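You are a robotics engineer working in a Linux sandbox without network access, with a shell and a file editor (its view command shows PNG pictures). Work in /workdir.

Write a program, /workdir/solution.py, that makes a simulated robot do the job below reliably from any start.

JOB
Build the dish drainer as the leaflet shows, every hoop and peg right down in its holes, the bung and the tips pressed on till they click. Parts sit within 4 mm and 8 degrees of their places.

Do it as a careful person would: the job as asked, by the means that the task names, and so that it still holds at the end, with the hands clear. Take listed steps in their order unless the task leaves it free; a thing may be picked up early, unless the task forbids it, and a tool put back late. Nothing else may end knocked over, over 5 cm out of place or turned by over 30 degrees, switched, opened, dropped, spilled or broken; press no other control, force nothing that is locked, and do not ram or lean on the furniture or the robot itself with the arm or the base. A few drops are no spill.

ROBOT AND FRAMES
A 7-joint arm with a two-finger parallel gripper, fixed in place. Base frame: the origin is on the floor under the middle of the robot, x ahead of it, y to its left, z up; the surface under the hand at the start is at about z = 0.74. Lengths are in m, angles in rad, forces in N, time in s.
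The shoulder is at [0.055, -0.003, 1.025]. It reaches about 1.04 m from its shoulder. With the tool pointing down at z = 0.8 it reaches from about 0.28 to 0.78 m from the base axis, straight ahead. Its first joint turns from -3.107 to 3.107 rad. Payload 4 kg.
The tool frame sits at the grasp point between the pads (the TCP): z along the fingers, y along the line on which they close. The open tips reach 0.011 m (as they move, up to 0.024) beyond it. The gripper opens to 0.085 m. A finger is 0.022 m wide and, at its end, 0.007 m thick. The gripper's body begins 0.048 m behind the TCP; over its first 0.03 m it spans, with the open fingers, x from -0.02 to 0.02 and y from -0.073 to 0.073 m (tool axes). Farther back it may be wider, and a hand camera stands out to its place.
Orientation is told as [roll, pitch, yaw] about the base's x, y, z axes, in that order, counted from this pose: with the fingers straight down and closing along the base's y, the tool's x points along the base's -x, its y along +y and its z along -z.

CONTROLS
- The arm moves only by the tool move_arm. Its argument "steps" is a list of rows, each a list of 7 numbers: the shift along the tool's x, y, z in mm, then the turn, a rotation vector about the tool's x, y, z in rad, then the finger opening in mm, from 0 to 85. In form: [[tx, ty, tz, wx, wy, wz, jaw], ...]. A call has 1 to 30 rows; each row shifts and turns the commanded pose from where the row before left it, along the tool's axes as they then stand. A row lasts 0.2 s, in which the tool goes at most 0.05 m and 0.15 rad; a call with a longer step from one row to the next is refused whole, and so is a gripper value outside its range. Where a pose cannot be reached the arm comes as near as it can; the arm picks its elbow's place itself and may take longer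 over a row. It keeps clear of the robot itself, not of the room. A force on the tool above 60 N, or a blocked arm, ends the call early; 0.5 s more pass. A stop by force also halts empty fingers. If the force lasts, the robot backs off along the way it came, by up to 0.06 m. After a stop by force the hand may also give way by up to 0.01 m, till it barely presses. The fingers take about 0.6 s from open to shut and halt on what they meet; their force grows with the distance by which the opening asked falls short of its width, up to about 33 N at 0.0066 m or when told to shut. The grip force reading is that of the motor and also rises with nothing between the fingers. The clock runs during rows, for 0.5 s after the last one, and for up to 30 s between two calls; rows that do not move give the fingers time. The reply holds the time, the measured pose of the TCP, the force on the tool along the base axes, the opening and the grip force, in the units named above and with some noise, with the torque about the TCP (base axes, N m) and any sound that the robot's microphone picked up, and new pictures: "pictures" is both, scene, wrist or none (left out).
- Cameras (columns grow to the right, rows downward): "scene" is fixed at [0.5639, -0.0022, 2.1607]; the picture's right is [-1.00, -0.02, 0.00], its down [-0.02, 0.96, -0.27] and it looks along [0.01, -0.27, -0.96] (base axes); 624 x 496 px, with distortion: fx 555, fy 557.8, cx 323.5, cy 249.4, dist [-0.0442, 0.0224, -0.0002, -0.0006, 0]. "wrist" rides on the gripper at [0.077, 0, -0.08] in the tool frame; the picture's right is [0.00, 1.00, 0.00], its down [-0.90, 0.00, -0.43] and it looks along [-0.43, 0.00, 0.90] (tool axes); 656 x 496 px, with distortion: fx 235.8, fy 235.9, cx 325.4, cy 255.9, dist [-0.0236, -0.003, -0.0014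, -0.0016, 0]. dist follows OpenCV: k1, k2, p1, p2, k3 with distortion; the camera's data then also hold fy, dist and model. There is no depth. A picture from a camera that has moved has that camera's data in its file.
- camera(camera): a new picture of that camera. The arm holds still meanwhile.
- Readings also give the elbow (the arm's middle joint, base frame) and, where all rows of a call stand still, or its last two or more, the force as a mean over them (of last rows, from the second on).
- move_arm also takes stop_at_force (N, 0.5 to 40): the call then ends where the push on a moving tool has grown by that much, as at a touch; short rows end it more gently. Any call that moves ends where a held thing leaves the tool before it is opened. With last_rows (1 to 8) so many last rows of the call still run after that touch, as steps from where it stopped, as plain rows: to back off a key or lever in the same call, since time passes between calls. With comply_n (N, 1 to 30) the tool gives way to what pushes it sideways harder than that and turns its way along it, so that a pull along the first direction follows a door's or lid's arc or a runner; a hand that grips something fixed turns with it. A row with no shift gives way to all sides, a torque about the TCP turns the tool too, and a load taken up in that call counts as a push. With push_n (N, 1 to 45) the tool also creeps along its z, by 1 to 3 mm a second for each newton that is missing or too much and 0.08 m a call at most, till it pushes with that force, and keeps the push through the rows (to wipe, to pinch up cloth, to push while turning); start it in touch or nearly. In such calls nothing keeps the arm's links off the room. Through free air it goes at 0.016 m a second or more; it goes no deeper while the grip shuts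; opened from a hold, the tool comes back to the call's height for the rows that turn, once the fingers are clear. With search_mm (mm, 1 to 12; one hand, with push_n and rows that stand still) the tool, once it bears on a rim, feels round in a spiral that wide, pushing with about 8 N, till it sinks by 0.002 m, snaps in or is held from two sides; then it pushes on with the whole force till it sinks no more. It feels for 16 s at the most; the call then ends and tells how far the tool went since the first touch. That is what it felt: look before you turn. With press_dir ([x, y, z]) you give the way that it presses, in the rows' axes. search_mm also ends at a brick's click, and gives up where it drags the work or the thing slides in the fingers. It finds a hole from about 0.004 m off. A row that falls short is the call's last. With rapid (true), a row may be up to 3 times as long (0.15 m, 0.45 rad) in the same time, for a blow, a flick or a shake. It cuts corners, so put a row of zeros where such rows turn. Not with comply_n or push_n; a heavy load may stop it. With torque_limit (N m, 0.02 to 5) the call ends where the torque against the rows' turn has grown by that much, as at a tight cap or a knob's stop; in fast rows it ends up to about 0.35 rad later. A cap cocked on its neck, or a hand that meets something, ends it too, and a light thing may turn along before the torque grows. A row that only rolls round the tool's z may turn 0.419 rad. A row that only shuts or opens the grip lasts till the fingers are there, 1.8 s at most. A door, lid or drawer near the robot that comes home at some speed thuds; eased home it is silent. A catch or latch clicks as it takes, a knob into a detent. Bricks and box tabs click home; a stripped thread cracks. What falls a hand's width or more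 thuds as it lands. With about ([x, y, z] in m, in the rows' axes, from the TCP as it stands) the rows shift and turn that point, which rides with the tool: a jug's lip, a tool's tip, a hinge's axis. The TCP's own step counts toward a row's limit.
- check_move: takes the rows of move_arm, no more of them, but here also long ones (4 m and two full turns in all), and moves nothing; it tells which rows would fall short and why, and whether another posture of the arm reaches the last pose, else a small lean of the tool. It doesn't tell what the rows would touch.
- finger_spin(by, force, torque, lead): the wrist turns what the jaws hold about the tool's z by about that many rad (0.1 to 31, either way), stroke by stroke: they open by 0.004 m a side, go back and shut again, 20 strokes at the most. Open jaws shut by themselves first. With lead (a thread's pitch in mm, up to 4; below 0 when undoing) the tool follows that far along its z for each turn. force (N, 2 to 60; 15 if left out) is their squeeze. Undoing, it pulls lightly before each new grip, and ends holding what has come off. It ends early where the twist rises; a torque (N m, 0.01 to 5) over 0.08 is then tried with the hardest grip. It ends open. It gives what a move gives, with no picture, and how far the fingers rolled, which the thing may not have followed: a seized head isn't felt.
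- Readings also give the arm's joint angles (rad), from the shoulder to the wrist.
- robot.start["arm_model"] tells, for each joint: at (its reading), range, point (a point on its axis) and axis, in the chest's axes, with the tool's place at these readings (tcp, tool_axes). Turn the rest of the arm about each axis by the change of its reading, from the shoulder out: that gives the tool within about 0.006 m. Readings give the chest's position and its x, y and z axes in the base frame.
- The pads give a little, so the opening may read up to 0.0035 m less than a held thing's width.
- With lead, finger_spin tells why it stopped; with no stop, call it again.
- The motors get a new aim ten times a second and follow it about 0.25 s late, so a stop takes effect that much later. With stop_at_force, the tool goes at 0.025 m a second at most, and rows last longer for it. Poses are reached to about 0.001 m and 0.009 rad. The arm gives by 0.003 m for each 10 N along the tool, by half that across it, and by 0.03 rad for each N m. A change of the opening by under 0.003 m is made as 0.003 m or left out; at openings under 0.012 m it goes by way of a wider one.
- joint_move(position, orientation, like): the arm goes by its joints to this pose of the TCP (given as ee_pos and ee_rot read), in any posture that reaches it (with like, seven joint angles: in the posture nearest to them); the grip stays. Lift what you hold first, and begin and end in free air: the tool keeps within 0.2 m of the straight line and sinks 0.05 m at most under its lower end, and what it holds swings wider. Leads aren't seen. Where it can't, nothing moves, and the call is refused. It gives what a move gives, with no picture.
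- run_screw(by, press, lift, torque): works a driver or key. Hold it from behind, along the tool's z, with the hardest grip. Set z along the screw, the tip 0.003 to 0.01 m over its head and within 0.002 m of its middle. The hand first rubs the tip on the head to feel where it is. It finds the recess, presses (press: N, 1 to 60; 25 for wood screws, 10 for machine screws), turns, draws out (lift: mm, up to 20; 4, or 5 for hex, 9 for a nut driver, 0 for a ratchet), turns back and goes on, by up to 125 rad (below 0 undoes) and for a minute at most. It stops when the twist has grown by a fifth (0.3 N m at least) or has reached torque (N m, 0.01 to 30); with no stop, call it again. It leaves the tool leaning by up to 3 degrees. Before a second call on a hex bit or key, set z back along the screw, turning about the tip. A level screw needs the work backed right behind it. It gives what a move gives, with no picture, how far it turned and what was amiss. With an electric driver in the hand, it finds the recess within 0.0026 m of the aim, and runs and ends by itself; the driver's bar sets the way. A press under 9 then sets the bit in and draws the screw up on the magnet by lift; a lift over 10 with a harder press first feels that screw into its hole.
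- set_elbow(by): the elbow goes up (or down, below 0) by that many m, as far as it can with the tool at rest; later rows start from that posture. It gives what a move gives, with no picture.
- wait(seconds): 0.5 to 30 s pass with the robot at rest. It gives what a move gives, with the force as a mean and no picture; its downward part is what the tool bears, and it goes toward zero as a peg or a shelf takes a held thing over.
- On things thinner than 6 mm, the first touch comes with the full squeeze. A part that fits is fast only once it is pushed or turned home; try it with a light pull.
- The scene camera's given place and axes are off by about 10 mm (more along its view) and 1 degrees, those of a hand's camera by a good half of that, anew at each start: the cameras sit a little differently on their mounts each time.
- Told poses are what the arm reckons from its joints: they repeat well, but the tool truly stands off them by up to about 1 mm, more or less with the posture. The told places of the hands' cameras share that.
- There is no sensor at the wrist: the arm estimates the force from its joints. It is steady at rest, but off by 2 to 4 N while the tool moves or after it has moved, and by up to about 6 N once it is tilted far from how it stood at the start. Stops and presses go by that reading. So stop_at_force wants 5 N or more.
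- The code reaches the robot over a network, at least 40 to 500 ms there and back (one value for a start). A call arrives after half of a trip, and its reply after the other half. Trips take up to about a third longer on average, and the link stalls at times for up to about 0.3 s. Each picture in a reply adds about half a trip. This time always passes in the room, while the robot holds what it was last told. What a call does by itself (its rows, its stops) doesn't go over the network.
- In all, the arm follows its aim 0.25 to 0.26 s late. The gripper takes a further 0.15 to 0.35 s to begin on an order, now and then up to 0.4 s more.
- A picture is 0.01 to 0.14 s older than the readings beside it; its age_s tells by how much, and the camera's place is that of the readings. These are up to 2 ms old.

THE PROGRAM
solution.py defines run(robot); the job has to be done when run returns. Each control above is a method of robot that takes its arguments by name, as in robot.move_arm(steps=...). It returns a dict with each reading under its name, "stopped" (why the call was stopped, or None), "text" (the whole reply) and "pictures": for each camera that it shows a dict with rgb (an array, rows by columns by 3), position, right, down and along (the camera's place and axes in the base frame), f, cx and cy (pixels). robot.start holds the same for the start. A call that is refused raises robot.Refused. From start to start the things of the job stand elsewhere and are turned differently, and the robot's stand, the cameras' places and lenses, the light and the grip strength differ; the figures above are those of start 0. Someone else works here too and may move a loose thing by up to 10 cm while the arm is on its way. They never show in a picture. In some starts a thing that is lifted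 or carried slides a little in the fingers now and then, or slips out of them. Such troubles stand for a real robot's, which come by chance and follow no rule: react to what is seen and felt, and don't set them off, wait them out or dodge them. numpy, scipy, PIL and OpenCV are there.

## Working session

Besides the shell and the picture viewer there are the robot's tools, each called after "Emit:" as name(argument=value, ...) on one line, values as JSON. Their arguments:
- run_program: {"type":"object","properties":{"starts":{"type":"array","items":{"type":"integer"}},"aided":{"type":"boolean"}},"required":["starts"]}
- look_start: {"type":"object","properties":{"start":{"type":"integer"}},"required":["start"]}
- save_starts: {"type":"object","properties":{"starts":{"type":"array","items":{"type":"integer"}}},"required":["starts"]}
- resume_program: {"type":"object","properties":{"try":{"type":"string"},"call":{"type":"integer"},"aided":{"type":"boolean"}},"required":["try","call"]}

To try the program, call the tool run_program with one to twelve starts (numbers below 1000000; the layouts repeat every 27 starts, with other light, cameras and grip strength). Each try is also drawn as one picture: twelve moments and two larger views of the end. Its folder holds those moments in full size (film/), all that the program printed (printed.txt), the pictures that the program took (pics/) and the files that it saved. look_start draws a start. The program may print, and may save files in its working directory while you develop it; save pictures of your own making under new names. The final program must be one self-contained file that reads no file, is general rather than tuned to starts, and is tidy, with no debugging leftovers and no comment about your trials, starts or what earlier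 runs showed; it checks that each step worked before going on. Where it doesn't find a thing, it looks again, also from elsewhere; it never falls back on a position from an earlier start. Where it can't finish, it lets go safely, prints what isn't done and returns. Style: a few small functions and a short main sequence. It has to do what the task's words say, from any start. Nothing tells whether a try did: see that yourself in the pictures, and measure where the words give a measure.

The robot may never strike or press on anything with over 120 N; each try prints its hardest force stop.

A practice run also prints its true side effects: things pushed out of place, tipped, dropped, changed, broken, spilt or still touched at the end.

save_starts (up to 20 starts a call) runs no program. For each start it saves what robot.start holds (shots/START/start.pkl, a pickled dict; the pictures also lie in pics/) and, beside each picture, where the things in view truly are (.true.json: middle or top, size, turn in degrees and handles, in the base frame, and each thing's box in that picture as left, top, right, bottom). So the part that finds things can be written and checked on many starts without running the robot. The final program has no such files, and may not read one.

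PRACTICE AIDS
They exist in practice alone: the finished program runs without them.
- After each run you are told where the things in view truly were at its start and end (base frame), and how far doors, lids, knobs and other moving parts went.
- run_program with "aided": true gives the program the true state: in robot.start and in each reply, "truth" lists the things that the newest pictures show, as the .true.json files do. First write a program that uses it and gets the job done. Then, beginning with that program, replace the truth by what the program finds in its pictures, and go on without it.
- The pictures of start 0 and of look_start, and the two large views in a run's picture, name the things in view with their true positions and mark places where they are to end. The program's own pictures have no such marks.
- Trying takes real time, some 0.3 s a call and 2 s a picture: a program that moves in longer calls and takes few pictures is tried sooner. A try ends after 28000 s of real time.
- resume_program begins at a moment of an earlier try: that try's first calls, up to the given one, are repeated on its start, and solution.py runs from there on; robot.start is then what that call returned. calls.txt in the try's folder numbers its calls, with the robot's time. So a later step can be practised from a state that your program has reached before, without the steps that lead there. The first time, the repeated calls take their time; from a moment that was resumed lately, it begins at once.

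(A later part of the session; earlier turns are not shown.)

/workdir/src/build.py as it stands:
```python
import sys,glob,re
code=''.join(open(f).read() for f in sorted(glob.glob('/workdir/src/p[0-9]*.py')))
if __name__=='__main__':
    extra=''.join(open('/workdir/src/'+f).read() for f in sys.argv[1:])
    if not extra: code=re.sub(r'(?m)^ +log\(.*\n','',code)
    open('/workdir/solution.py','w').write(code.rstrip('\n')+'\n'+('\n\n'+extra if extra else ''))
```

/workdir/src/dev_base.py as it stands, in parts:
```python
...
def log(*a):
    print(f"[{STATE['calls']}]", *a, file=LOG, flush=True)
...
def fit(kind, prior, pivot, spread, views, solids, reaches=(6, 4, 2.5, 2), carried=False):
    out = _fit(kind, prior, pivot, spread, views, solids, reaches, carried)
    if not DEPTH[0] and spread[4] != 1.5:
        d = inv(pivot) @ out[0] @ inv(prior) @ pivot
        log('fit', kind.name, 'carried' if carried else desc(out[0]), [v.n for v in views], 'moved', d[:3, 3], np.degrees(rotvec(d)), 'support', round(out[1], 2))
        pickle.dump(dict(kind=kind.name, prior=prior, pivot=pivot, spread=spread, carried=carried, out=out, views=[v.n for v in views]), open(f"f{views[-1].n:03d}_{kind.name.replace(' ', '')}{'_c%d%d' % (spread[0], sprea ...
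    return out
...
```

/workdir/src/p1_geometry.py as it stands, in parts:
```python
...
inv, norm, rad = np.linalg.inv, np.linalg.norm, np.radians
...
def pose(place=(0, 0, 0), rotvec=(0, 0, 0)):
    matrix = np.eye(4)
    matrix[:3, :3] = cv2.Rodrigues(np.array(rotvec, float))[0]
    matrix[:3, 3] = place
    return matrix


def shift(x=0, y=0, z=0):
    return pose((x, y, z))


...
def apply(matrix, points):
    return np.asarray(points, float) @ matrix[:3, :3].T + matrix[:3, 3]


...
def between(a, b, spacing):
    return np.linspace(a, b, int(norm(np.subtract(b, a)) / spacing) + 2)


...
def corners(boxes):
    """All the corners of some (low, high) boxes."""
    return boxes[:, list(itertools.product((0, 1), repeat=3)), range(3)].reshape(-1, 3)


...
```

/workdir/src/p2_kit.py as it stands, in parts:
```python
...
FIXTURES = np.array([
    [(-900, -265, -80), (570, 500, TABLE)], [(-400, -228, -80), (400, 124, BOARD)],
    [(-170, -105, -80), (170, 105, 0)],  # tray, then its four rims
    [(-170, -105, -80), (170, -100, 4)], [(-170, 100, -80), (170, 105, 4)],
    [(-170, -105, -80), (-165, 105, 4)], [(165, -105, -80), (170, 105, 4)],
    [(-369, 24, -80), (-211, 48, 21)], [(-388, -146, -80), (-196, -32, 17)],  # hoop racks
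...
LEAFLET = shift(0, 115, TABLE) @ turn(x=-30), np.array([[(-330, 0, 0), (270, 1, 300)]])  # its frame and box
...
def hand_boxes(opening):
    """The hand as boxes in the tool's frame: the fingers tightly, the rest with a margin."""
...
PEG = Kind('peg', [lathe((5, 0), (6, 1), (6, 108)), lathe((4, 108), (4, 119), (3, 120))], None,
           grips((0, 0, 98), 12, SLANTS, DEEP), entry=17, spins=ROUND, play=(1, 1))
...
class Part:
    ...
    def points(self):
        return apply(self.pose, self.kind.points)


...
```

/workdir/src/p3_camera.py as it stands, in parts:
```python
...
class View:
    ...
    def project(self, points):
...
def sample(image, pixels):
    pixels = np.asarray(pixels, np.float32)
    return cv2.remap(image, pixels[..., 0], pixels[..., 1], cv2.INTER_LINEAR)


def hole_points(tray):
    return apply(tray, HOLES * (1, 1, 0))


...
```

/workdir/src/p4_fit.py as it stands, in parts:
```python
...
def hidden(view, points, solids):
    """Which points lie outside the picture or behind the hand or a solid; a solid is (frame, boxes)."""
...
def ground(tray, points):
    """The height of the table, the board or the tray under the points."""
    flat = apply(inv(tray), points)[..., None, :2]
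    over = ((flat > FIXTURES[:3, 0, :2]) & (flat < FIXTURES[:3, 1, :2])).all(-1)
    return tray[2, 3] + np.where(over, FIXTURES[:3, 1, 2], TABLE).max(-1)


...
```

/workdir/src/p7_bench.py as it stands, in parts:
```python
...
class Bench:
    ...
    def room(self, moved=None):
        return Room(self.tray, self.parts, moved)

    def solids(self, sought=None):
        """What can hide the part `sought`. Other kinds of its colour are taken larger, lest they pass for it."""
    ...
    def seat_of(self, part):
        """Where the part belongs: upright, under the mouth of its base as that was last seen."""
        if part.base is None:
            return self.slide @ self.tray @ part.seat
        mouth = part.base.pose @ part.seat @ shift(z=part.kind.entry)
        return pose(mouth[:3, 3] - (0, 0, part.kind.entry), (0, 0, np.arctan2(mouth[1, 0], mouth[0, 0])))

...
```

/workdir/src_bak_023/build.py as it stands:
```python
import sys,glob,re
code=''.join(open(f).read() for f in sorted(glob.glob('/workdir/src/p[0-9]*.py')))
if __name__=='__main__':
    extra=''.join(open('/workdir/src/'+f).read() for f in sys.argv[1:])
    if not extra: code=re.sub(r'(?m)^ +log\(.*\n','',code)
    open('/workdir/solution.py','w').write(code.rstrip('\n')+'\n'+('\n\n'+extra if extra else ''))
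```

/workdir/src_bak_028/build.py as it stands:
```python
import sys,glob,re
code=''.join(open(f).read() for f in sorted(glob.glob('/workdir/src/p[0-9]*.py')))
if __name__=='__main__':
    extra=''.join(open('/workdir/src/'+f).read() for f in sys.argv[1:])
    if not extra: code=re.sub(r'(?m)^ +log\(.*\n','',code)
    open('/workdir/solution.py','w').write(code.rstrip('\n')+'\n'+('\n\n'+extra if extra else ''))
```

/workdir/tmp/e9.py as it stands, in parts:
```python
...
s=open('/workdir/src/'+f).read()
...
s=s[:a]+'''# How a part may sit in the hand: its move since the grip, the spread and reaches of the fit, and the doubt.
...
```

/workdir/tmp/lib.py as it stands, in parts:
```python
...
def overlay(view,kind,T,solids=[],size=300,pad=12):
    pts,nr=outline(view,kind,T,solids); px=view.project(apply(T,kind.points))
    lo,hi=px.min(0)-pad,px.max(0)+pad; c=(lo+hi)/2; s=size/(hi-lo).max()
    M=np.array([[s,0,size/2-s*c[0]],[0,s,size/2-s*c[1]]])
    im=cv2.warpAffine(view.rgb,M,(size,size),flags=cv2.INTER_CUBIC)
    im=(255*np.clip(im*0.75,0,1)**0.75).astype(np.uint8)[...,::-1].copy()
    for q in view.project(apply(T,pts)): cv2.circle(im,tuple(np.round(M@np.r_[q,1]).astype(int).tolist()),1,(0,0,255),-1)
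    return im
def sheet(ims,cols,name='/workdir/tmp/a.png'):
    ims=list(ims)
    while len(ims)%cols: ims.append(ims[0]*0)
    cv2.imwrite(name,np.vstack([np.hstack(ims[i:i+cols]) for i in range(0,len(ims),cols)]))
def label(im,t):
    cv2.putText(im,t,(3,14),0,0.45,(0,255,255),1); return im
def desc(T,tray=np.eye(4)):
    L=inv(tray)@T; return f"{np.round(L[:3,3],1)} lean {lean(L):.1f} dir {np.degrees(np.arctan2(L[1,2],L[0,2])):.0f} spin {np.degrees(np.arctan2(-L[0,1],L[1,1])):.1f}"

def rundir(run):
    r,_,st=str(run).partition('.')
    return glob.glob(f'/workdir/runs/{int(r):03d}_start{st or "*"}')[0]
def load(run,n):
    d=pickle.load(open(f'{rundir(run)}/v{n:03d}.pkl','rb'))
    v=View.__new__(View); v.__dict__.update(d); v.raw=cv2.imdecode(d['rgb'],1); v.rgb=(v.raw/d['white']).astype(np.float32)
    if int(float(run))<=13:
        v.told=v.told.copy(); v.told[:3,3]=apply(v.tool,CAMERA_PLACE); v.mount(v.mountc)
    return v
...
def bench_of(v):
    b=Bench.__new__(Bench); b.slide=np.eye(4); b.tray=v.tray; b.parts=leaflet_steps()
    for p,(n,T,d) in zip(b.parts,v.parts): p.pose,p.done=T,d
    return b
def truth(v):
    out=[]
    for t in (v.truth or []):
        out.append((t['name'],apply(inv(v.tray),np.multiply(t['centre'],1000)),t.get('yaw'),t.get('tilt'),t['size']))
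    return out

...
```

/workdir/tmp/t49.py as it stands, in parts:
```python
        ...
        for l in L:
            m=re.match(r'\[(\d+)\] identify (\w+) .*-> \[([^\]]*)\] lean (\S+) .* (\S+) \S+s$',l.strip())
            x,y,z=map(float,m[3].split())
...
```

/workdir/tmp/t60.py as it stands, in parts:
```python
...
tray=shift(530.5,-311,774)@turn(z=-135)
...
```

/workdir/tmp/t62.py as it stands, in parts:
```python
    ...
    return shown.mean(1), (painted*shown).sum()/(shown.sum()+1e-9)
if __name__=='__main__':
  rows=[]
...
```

```bash
cd /workdir/tmp; grep -H "FORCED\|MISHAP" ../runs/030*/log.txt | cut -c9-150; cat > t64.py <<'E'
from lib import *
import os
ims=[]
for d in sorted(glob.glob(f'/workdir/runs/{int(sys.argv[1]):03d}_start*')):
    run=d.split('/')[-1].replace('_start','.'); n=len(glob.glob(d+'/v*.pkl'))
    v=load(run,n-int(sys.argv[2])); im=(255*np.clip(v.rgb*0.75,0,1)**0.75).astype(np.uint8)[...,::-1].copy()
    ims.append(label(im[40:400,90:570].copy(),f'{run} {v.n}'))
sheet(ims,4)
E
python3 t64.py 30 2
```

```text
030_start101/log.txt:[76] FORCED DROP 5 plate hoop 0.62 [-103.2  -47.3   27.8] lean 0.1 dir -132 spin -90.1
030_start102/log.txt:[92] FORCED DROP 6 plate hoop 0.33 [-219.4  -73.4   29.1] lean 0.8 dir 5 spin -90.1
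030_start103/log.txt:[45] FORCED DROP 3 tall hoop 0.3 [-235.7   39.1   42. ] lean 0.2 dir 104 spin 0.1
030_start104/log.txt:[94] FORCED DROP 6 plate hoop 0.6 [-133.6  -47.3   27.9] lean 0.1 dir -3 spin -89.9
030_start105/log.txt:[77] FORCED DROP 5 plate hoop 0.26 [-216.6  -82.7   29.6] lean 0.8 dir 1 spin -90.1
030_start106/log.txt:[58] FORCED DROP 10 peg 0.73 [87. -5. 27.] lean 0.0 dir 90 spin -90.0
030_start107/log.txt:[63] MISHAP it did not come up
030_start107/log.txt:[70] FORCED DROP 4 plate hoop 0.09 [-211.6  -90.7   30.7] lean 0.2 dir -105 spin -89.6
030_start46/log.txt:[95] FORCED DROP 6 plate hoop 0.9 [-77. -30.  27.] lean 0.0 dir 0 spin -90.0
```

View /workdir/tmp/a.png

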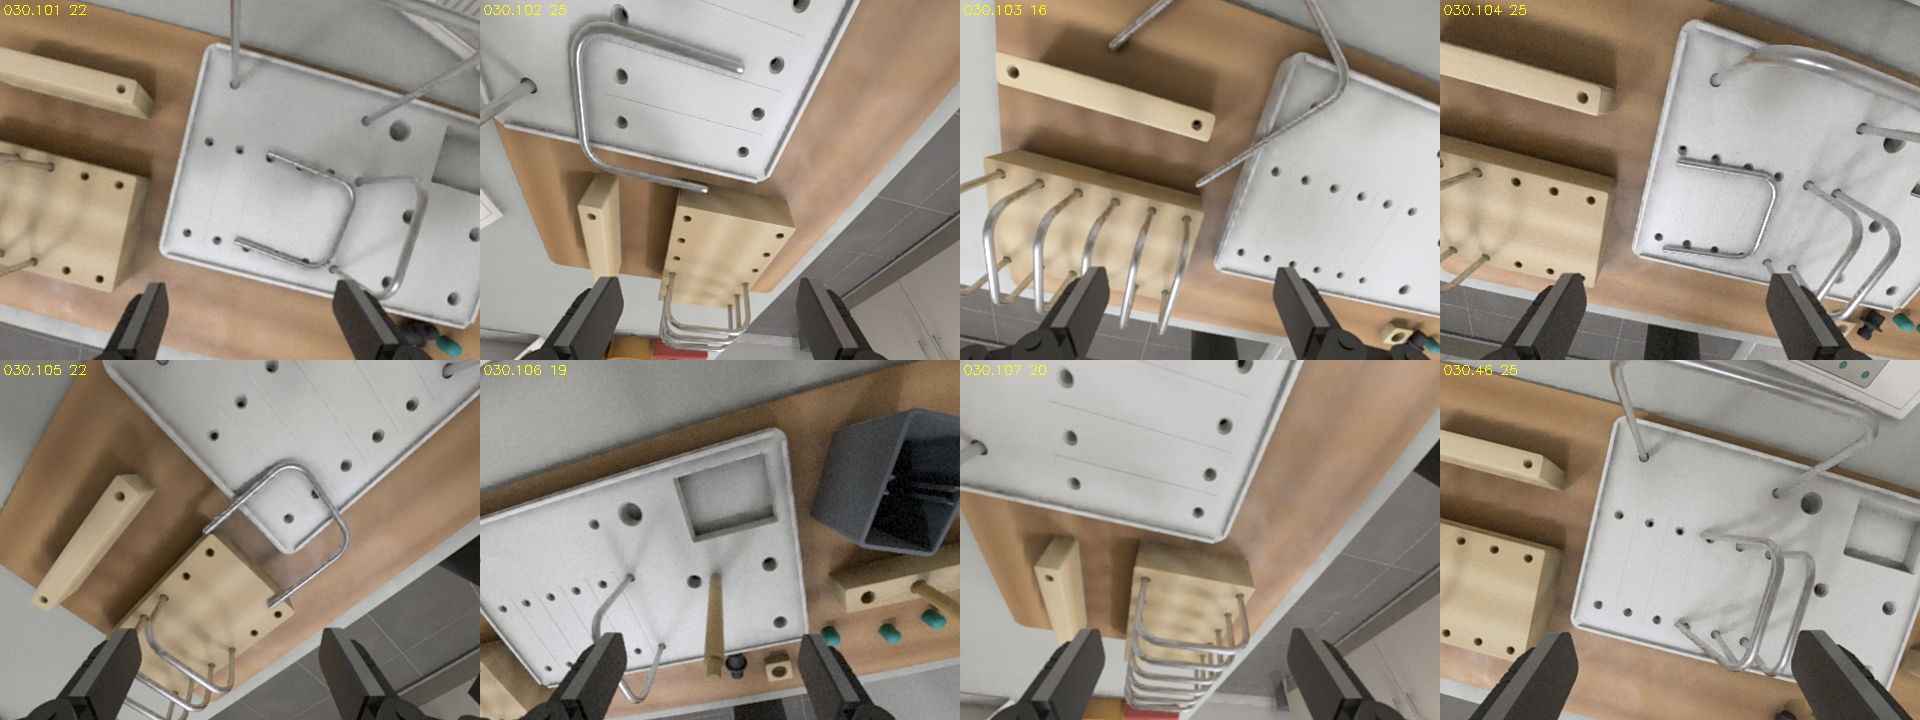

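```bash
cd /workdir/tmp; cat > t65.py <<'E'
from lib import *
def rods(view, radius):
    """How much each pixel looks like the middle of a rod with about that radius in pixels."""
    colours, likeness = np.log(view.rgb + 0.1), 0
    x, y = np.meshgrid(*[np.arange(-12, 13)] * 2)
    for angle in rad(np.arange(0, 180, 15)):
        across, along = x * np.cos(angle) + y * np.sin(angle), y * np.cos(angle) - x * np.sin(angle)
        kernel = across * np.exp(-across ** 2 / 1.6 - along ** 2 / 40)
        edges = norm(cv2.filter2D(colours, -1, kernel / (across * kernel).sum()), axis=-1)
        sides = [cv2.dilate(edges, ((np.abs(along) < 0.7) & (np.abs(side * across / radius - 1) < 0.35)).astype(np.uint8)) for side in (1, -1)]
        middle = np.minimum(*sides)
        likeness = np.maximum(likeness, middle)
    return np.clip(likeness / 0.05 - 0.3, 0, 1)
if __name__=='__main__':
  ims=[]
  for d in sorted(glob.glob(f'/workdir/runs/030_start*')):
    run=d.split('/')[-1].replace('_start','.'); n=len(glob.glob(d+'/v*.pkl'))
    v=load(run,n-2); t=time.time(); r=rods(v,6 if '106' in run else 3.2); print(time.time()-t)
    ims.append(label(cv2.cvtColor((r*255).astype(np.uint8),cv2.COLOR_GRAY2BGR)[40:400,90:570].copy(),f'{run} {v.n}'))
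  sheet(ims,4)
E
python3 t65.py | tail -1
```

```text
0.5212993621826172
```

View /workdir/tmp/a.png

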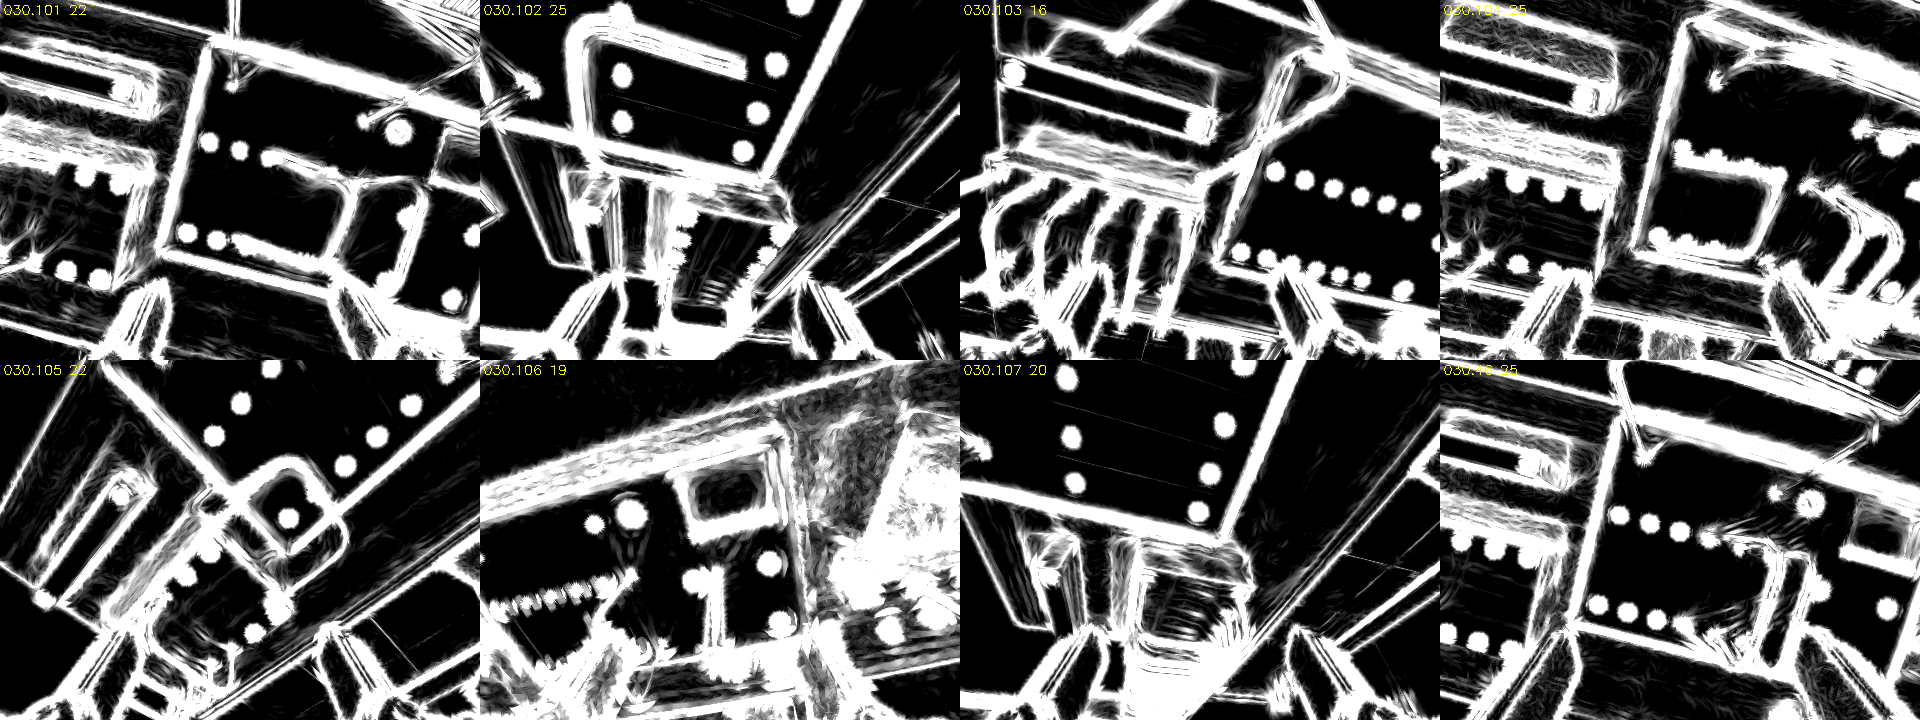

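```bash
cd /workdir/tmp; cat > t66.py <<'E'
from t65 import *
from scipy import ndimage
def edgy(view):
    colours=cv2.GaussianBlur(np.log(view.rgb+0.1),(0,0),1)
    e=np.hypot(norm(cv2.Sobel(colours,-1,1,0),axis=-1),norm(cv2.Sobel(colours,-1,0,1),axis=-1))/8
    return np.clip(cv2.GaussianBlur(np.minimum(e,0.07),(0,0),1.5)/0.04-0.4,0,1)
def case(run):
    n=len(glob.glob(rundir(run)+'/v*.pkl')); views=[load(run,k) for k in range(n-5,n+1)]; b=bench_of(views[-1])
    part=[p for p in b.parts if p.pose is None][0]
    import re
    l=[l for l in open(rundir(run)+'/log.txt') if 'FORCED' in l][0]; c=np.array(re.search(r'\[([^\]]*)\] lean',l)[1].split(),float)
    return views,b,part,c
if __name__=='__main__':
  ims=[]
  for d in sorted(glob.glob(f'/workdir/runs/030_start*')):
    run=d.split('/')[-1].replace('_start','.'); views,b,part,c=case(run); t=time.time()
    g=np.stack(np.meshgrid(c[0]+np.arange(-170,170,2.5),c[1]+np.arange(-150,150,2.5),np.arange(-32,130,2.5),indexing='ij'),-1)
    P=apply(b.tray,g).reshape(g.shape[0],-1,3)
    out=[]
    for f in (lambda v:rods(v,6 if '106' in run else 3.2),edgy):
        ev=np.array([1-sample(1-f(v).astype(np.float32),v.project(P)) for v in views])
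        e=np.sort(ev,0)[1].reshape(g.shape[:3])
        idx=np.nonzero(e>0.3); pts=apply(b.tray,g[idx]); keep=np.ones(len(pts),bool)
        from scipy.spatial import cKDTree
        known=np.vstack([b.room(part).points[:3].T,hole_points(b.tray)])
        keep=cKDTree(known).query(pts)[0]>6
        L=g[idx]; keep&=~((L[:,None]>FIXTURES[:,0])&(L[:,None]<FIXTURES[:,1]+1)).all(-1).any(-1)
        m=np.zeros(e.shape); m[tuple(i[keep] for i in idx)]=e[idx][keep]
        h=m.argmax(2); top=cv2.applyColorMap((h*255/m.shape[2]).astype(np.uint8),cv2.COLORMAP_JET)*m.max(2)[...,None]
        out.append(label(cv2.resize(top.astype(np.uint8).transpose(1,0,2)[::-1],None,fx=3,fy=3,interpolation=0).copy(),f'{run} {keep.sum()}'))
    print(run,time.time()-t); ims+=out
  sheet(ims,4)
E
python3 t66.py | tail -1
```

```text
030.46 5.019288063049316
```

View /workdir/tmp/a.png

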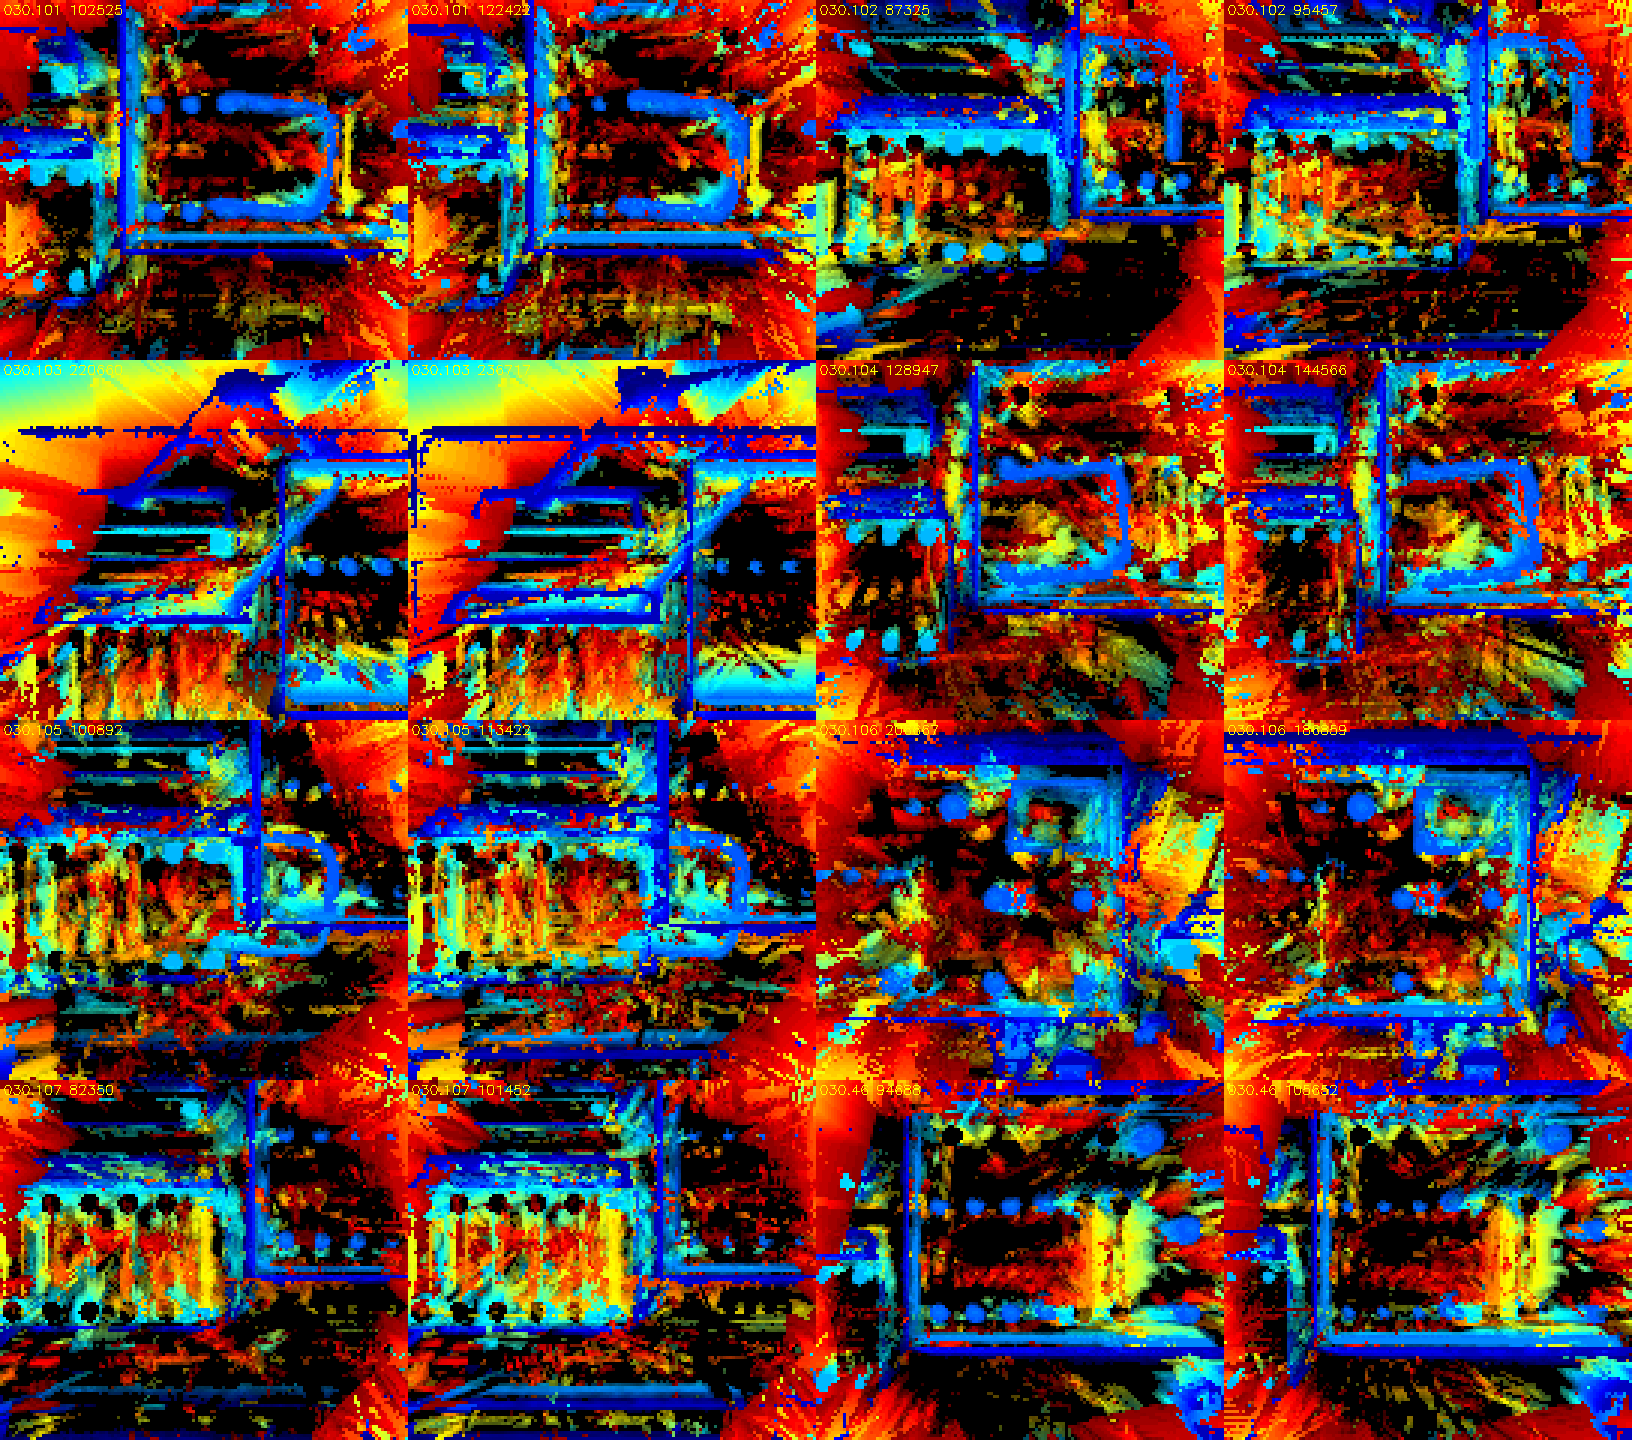

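```bash
cd /workdir/tmp; cat > t67.py <<'E'
from t66 import *
from scipy.spatial import cKDTree
def edge_planes(view, blur):
    """For each pixel, the unit normal of the plane through the camera and the edge there, times the edge's clearness."""
    colours = cv2.GaussianBlur(np.log(view.rgb + 0.1), (0, 0), 0.8)
    slopes = (cv2.Sobel(colours, -1, 1, 0) + 1j * cv2.Sobel(colours, -1, 0, 1)) / 8
    doubled = (slopes ** 2).sum(-1)
    doubled = doubled / np.sqrt(np.abs(doubled) + 1e-9) 
    doubled = doubled / np.maximum(np.abs(doubled) / 0.06, 1)
    doubled = ndimage.gaussian_filter(doubled, blur)
    across = np.exp(0.5j * np.angle(doubled))
    x, y = np.meshgrid(*[(np.arange(n) - c) / f for n, c, f in zip(view.rgb.shape[1::-1], view.centre, view.focal)])
    normals = np.stack([across.real, across.imag, -across.real * x - across.imag * y], -1) @ view.pose[:3, :3].T
    return (normals / norm(normals, axis=-1, keepdims=True) * (np.abs(doubled) > 0.012)[..., None]).astype(np.float32)
def cloud(views,b,part,c,blur=2):
    g=np.stack(np.meshgrid(c[0]+np.arange(-170,170,3),c[1]+np.arange(-150,150,3),np.arange(-31,130,3),indexing='ij'),-1)
    P=apply(b.tray,g).reshape(g.shape[0],-1,3)
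    N=np.array([cv2.remap(edge_planes(v,blur),*v.project(P).astype(np.float32).transpose(2,0,1),cv2.INTER_NEAREST) for v in views]).reshape(len(views),-1,3)
    P=P.reshape(-1,3); k=N.any(-1).sum(0)>=3; P,N=P[k],N[:,k]
    shown=np.array([~hidden(v,P,[(b.tray,FIXTURES[1:])]) for v in views]); N=N*shown[...,None]
    T=np.linalg.eigh(np.einsum('vpi,vpj->pij',N,N))[1][...,0]
    agree=N.any(-1)&(np.abs((N*T).sum(-1))<0.12)
    votes=agree.sum(0)-1.0*(shown&~agree).sum(0)
    k=votes>=4; P,T,votes=P[k],T[k],votes[k]
    known=np.vstack([b.room(part).points[:3].T])
    k=cKDTree(known).query(P)[0]>6
    return P[k],T[k],votes[k]
if __name__=='__main__':
  ims=[]
  for d in sorted(glob.glob(f'/workdir/runs/030_start*')):
    run=d.split('/')[-1].replace('_start','.'); views,b,part,c=case(run); t=time.time()
    P,T,votes=cloud(views,b,part,c,3.5 if '106' in run else 2)
    L=apply(inv(b.tray),P); im=np.zeros((420,476,3),np.uint8); o=np.argsort(votes)
    col=cv2.applyColorMap(np.clip((L[:,2]+31)*255/160,0,255).astype(np.uint8)[:,None],cv2.COLORMAP_JET)[:,0]*(votes/6)[:,None]
    for q,cc in zip(L[o],col[o]): cv2.circle(im,(int((q[0]-c[0]+170)*1.4),int((c[1]+150-q[1])*1.4)),2,cc.tolist(),-1)
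    print(run,time.time()-t); ims.append(label(im,f'{run} {len(P)}'))
  sheet(ims,4)
E
python3 t67.py | tail -1
```

```text
030.46 8.014494895935059
```

View /workdir/tmp/a.png

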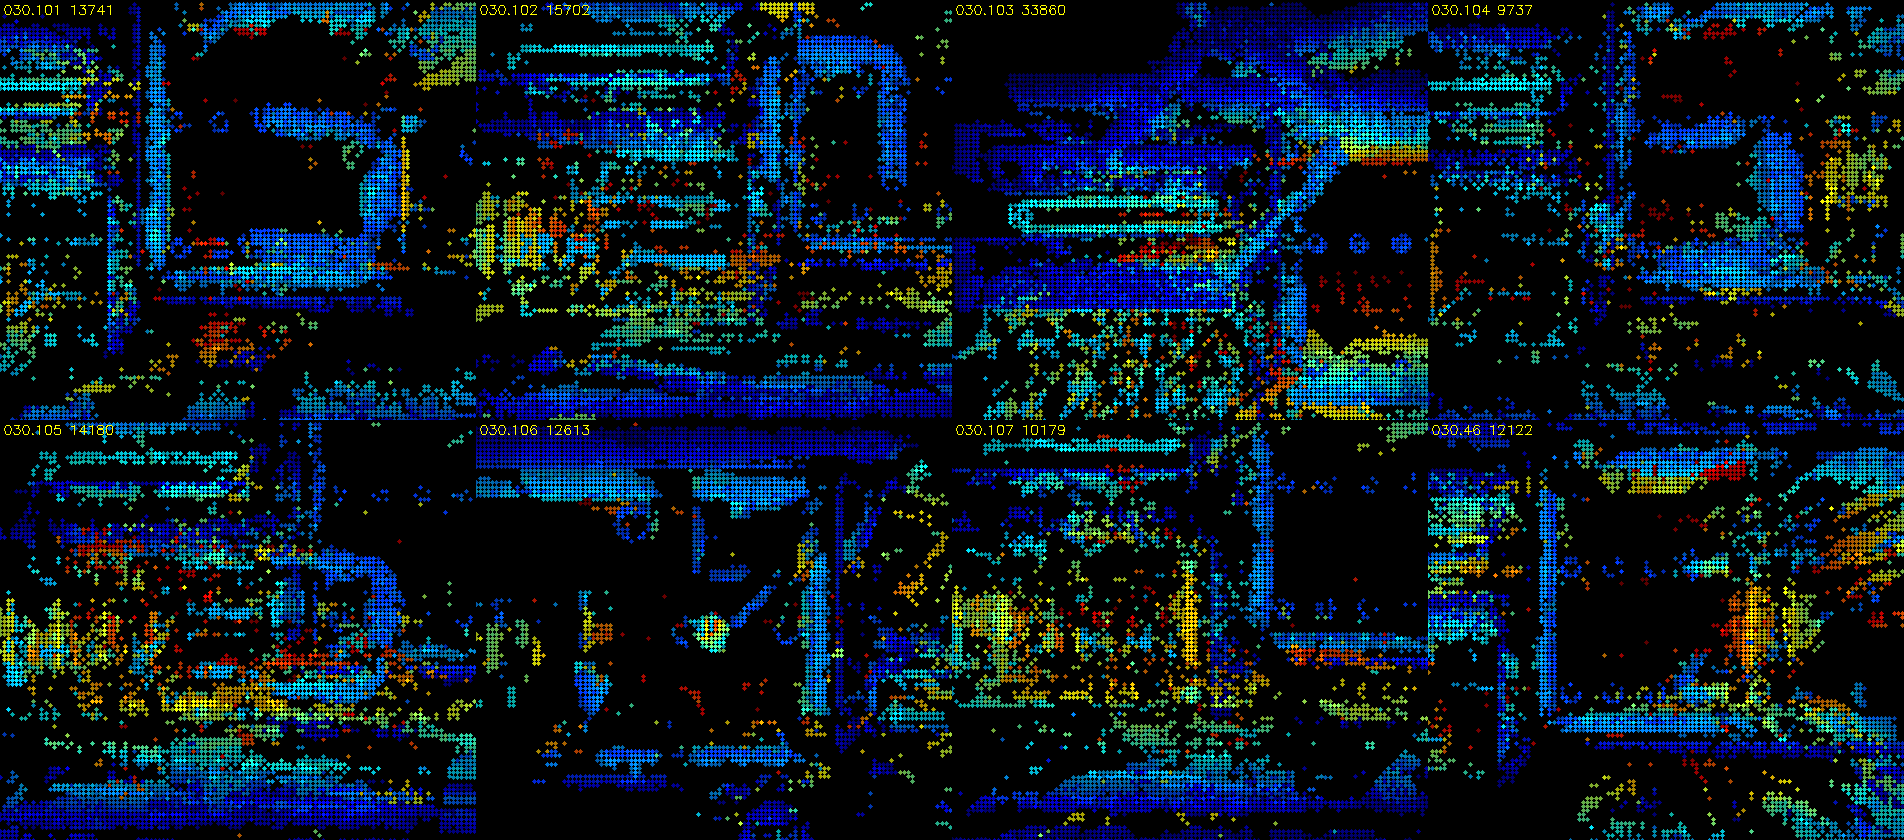

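```bash
cd /workdir/tmp; cat > t68.py <<'E'
from t66 import *
def thin(view, size, chrome=True):
    rgb = cv2.GaussianBlur(view.rgb, (0, 0), 0.8)
    plain = cv2.medianBlur(np.clip(rgb * 180, 0, 255).astype(np.uint8), size) / 180
    odd = norm(np.log((rgb + 0.1) / (plain + 0.1)), axis=-1)
    tint = (rgb[..., 0] - rgb[..., 2]) / (rgb[..., 0] + 0.05)
    ok = np.clip((0.3 - tint) / 0.1, 0, 1) if chrome else np.clip((tint - 0.2) / 0.1, 0, 1)
    return cv2.GaussianBlur((np.clip(odd / 0.12 - 0.5, 0, 1) * ok).astype(np.float32), (0, 0), 1)
if __name__=='__main__':
  ims=[]
  for d in sorted(glob.glob(f'/workdir/runs/030_start*')):
    run=d.split('/')[-1].replace('_start','.'); n=len(glob.glob(d+'/v*.pkl'))
    v=load(run,n-2); r=thin(v,41,False) if '106' in run else thin(v,25)
    ims.append(label(cv2.cvtColor((r*255).astype(np.uint8),cv2.COLOR_GRAY2BGR)[40:400,90:570].copy(),f'{run} {v.n}'))
  sheet(ims,4)
E
python3 t68.py | tail -1
```

```text
(no output)
```

View /workdir/tmp/a.png

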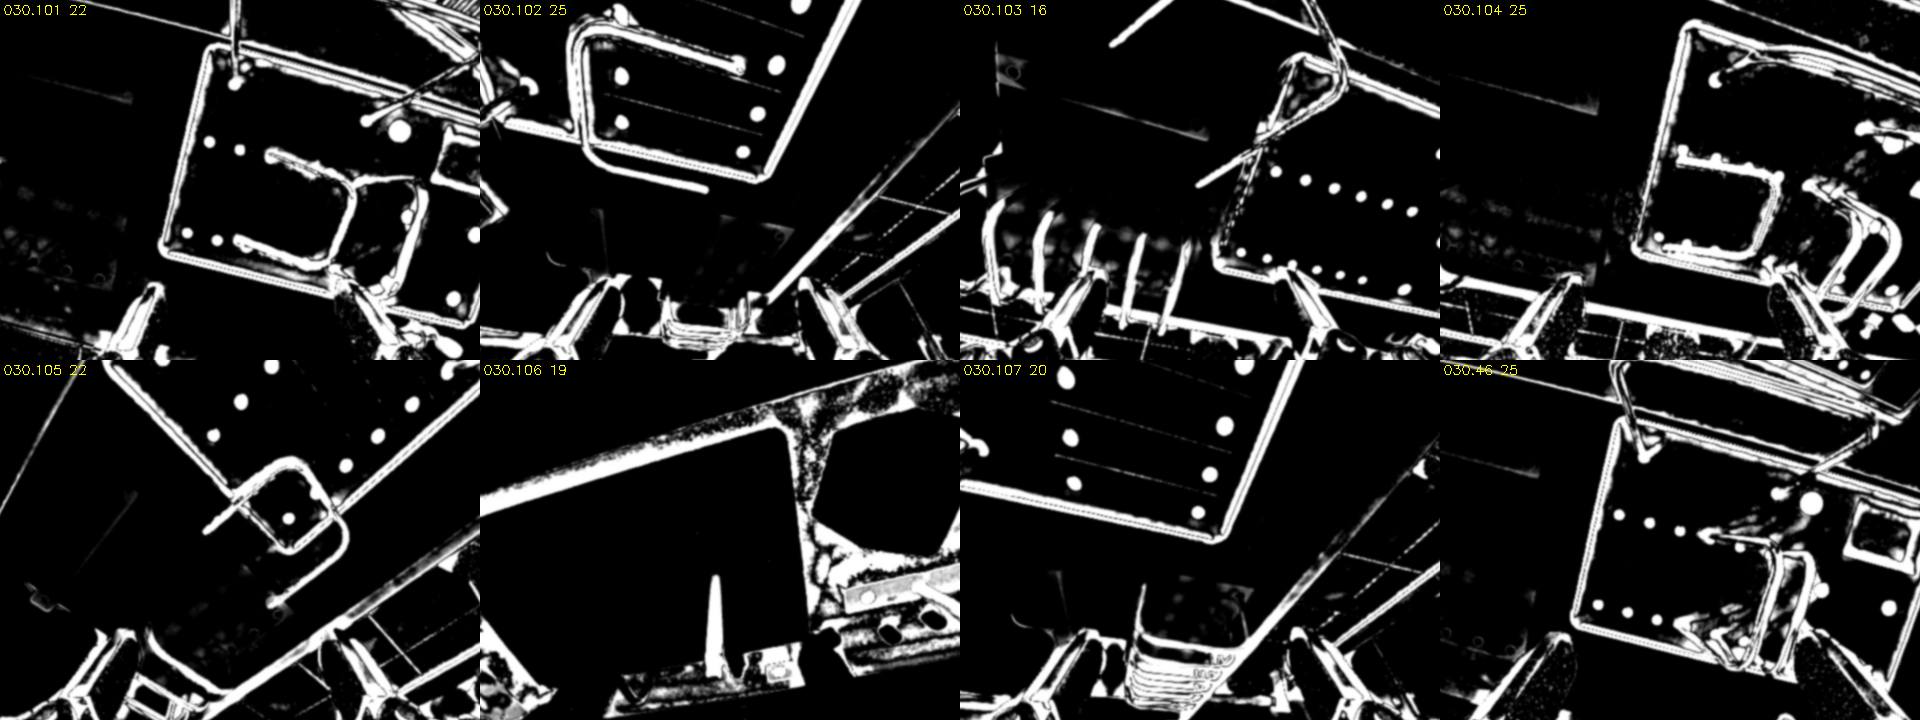

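```bash
cd /workdir/tmp; cat > t69.py <<'E'
from t66 import *
def chrome(red, green, blue):
    return np.clip((0.3 - (red - blue) / (red + 0.05)) / 0.1, 0, 1)
def tan(red, green, blue):
    return np.clip(((red - blue) / (red + 0.05) - 0.2) / 0.1, 0, 1) * np.clip((green / (red + 0.01) - 0.72) / 0.05, 0, 1)
def stray_marks(view, kind, known):
    rgb = cv2.GaussianBlur(view.rgb, (0, 0), 0.8)
    if kind.paint: marks=kind.paint[0](*rgb.transpose(2,0,1))
    else:
        plain = cv2.medianBlur(np.clip(rgb * 180, 0, 255).astype(np.uint8), 41 if kind is PEG else 25) / 180
        marks = np.clip(norm(np.log((rgb + 0.1) / (plain + 0.1)), axis=-1) / 0.12 - 0.5, 0, 1) * (tan if kind is PEG else chrome)(*rgb.transpose(2,0,1))
    marks = (2 * cv2.GaussianBlur(marks, (0, 0), 1) - 1).astype(np.float32)
    for points in known + [apply(view.tool, corners(box[None])) for box in hand_boxes(view.opening)[:10]]:
        hull = cv2.convexHull(view.project(points).astype(np.int32))
        cv2.polylines(cv2.fillConvexPoly(marks, hull, 0), [hull], True, 0, 5)
    return marks
def known_of(b,part):
    return ([apply(p.pose,piece) for p in b.parts if p is not part and p.pose is not None for piece in p.kind.pieces]
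      +[apply(b.tray,corners(np.maximum(box,(-999,-999,-4))[None])) for box in FIXTURES[3:7]]+[apply(b.tray@LEAFLET[0],corners(LEAFLET[1]))])
def skeleton(kind):
    if kind is PEG: return between((0,0,3),(0,0,117),8)
    if kind.paint: return kind.points[::9]
    return np.vstack([between(p[:20].mean(0),p[-20:].mean(0),9)[:-1] for p in kind.pieces])
def search(kind,views,b,part,c,rng):
    low=np.array([c[0]-180,c[1]-165,-33]); 
    g=low+3*np.moveaxis(np.indices((120,110,55)),0,-1)
    P=apply(b.tray,g).reshape(120,-1,3); known=known_of(b,part)
    field=np.mean([sample(stray_marks(v,kind,known),v.project(P)) for v in views],0).reshape(g.shape[:3]).clip(0,1)
    field*=apply(b.tray,g)[...,2]>ground(b.tray,apply(b.tray,g[:,:,:1]))
    bones=skeleton(kind)-kind.middle
    def score(R,t,F):
        pts=(R@bones.T).transpose(0,2,1)+t[:,None]
        return ndimage.map_coordinates(F,((pts-low)/3).T,order=1).mean(0)
    n=60000; w=field.ravel()**2
    R=Rotation.random(n,random_state=rng).as_matrix()
    t=g.reshape(-1,3)[rng.choice(w.size,n,p=w/w.sum())]-np.einsum('nij,nj->ni',R,rng.choice(bones,n))
    for blur,keep in ((3,2000),(2,600),(1,200),(0.6,60)):
        F=ndimage.gaussian_filter(field,blur); s=score(R,t,F); o=np.argsort(-s)[:keep]; R,t,s=R[o],t[o],s[o]
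        for _ in range(60):
            R2=Rotation.from_rotvec(rng.normal(0,blur/30,(keep,3))).as_matrix()@R; t2=t+rng.normal(0,blur*1.2,(keep,3)); s2=score(R2,t2,F); k=s2>s
            R[k],t[k],s[k]=R2[k],t2[k],s2[k]
    o=np.argsort(-s); out=[]
    for i in o:
        T=np.eye(4); T[:3,:3]=R[i]; T[:3,3]=t[i]; T=b.tray@T@shift(*-kind.middle)
        if all(norm(T[:3,3]-U[:3,3])>10 or T[:3,2]@U[:3,2]<0.97 for U,_ in out): out.append((T,s[i]))
    return out[:6],field
if __name__=='__main__':
  ims=[]
  for d in sorted(glob.glob(f'/workdir/runs/030_start*')):
    run=d.split('/')[-1].replace('_start','.'); views,b,part,c=case(run); t=time.time(); kind=part.kind
    out,field=search(kind,views,b,part,c,np.random.default_rng(0)); t1=time.time()-t
    res=[(*fit(kind,T,shift(*apply(T,kind.middle)),(4,4,4,4,4,4),views,b.solids(part),(6,4,3,2,2)),s) for T,s in out+[(b.tray@part.rack,0),(b.seat_of(part),0)]]
    print(run,f'{t1:.0f}s {time.time()-t:.0f}s',' '.join(f'{s:.2f}/{sup:.2f}' for _,sup,s in res))
    T=max(res,key=lambda r:r[1])[0]; print('    ',desc(T@shift(*kind.middle),b.tray),[(x[1],x[2:4]) for v in views[-1:] for x in truth(v) if norm(x[1]-apply(inv(b.tray)@T,kind.middle))<12])
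    h=field.argmax(2); top=cv2.applyColorMap((h*255/55).astype(np.uint8),cv2.COLORMAP_JET)*field.max(2)[...,None]
    ims+=[label(cv2.resize(top.astype(np.uint8).transpose(1,0,2)[::-1],(300,300),interpolation=0).copy(),run)]+[overlay(v,kind,T,b.solids(part),300,20) for v in views[1:5:3]]
  sheet(ims,6)
E
python3 t69.py
```

```text
030.101 2s 2s 0.45/0.57 0.00/0.13 0.00/0.16
     [-45.1 -27.9   3.3] lean 89.4 dir -6 spin -156.8 [(array([-45.12, -30.82,   3.01]), (-149.0, 90))]
030.102 2s 2s 0.33/0.61 0.00/0.12 0.00/0.12
     [-135.9   -5.4    5.7] lean 90.6 dir 90 spin -78.8 [(array([-136.85,   -6.61,    4.92]), (44.0, 90))]
030.103 2s 4s 0.15/0.39 0.14/0.49 0.14/0.38 0.14/0.41 0.14/0.39 0.14/0.37 0.00/0.16 0.00/0.17
     [-213.7   81.    -3.4] lean 89.6 dir 49 spin -129.0 [(array([-211.  ,   82.51,   -4.96]), (-176.0, 90))]
030.104 2s 2s 0.51/0.61 0.00/0.14 0.00/0.20
     [-95.4 -34.    4.4] lean 88.8 dir 7 spin -113.2 [(array([-94.02, -35.44,   2.95]), (-179.0, 90))]
030.105 1s 2s 0.45/0.53 0.00/0.16 0.00/0.29
     [-158.7  -80.5   11.7] lean 95.6 dir -5 spin 124.2 [(array([-158.24,  -79.5 ,   11.15]), (77.0, 97))]
030.106 1s 2s 0.67/0.72 0.66/0.83 0.64/0.79 0.63/0.71 0.36/0.23 0.36/0.24 0.00/0.22 0.00/0.20
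     [86.5 -6.4 60.2] lean 0.2 dir -90 spin -120.5 [(array([87.49, -6.88, 60.02]), (-119.0, 0))]
030.107 1s 3s 0.14/0.59 0.14/0.62 0.14/0.42 0.13/0.33 0.13/0.47 0.12/0.30 0.00/0.64 0.00/0.13
     [-211.2  -90.1   28.8] lean 0.2 dir -105 spin 90.2 [(array([-211.33,  -89.59,   29.08]), (-135.0, 0))]
030.46 1s 2s 0.19/0.66 0.00/0.17 0.00/0.22
     [-41.  -29.4  42.9] lean 29.5 dir -1 spin 89.1 [(array([-40.72, -28.44,  44.15]), (-136.0, 29))]
```

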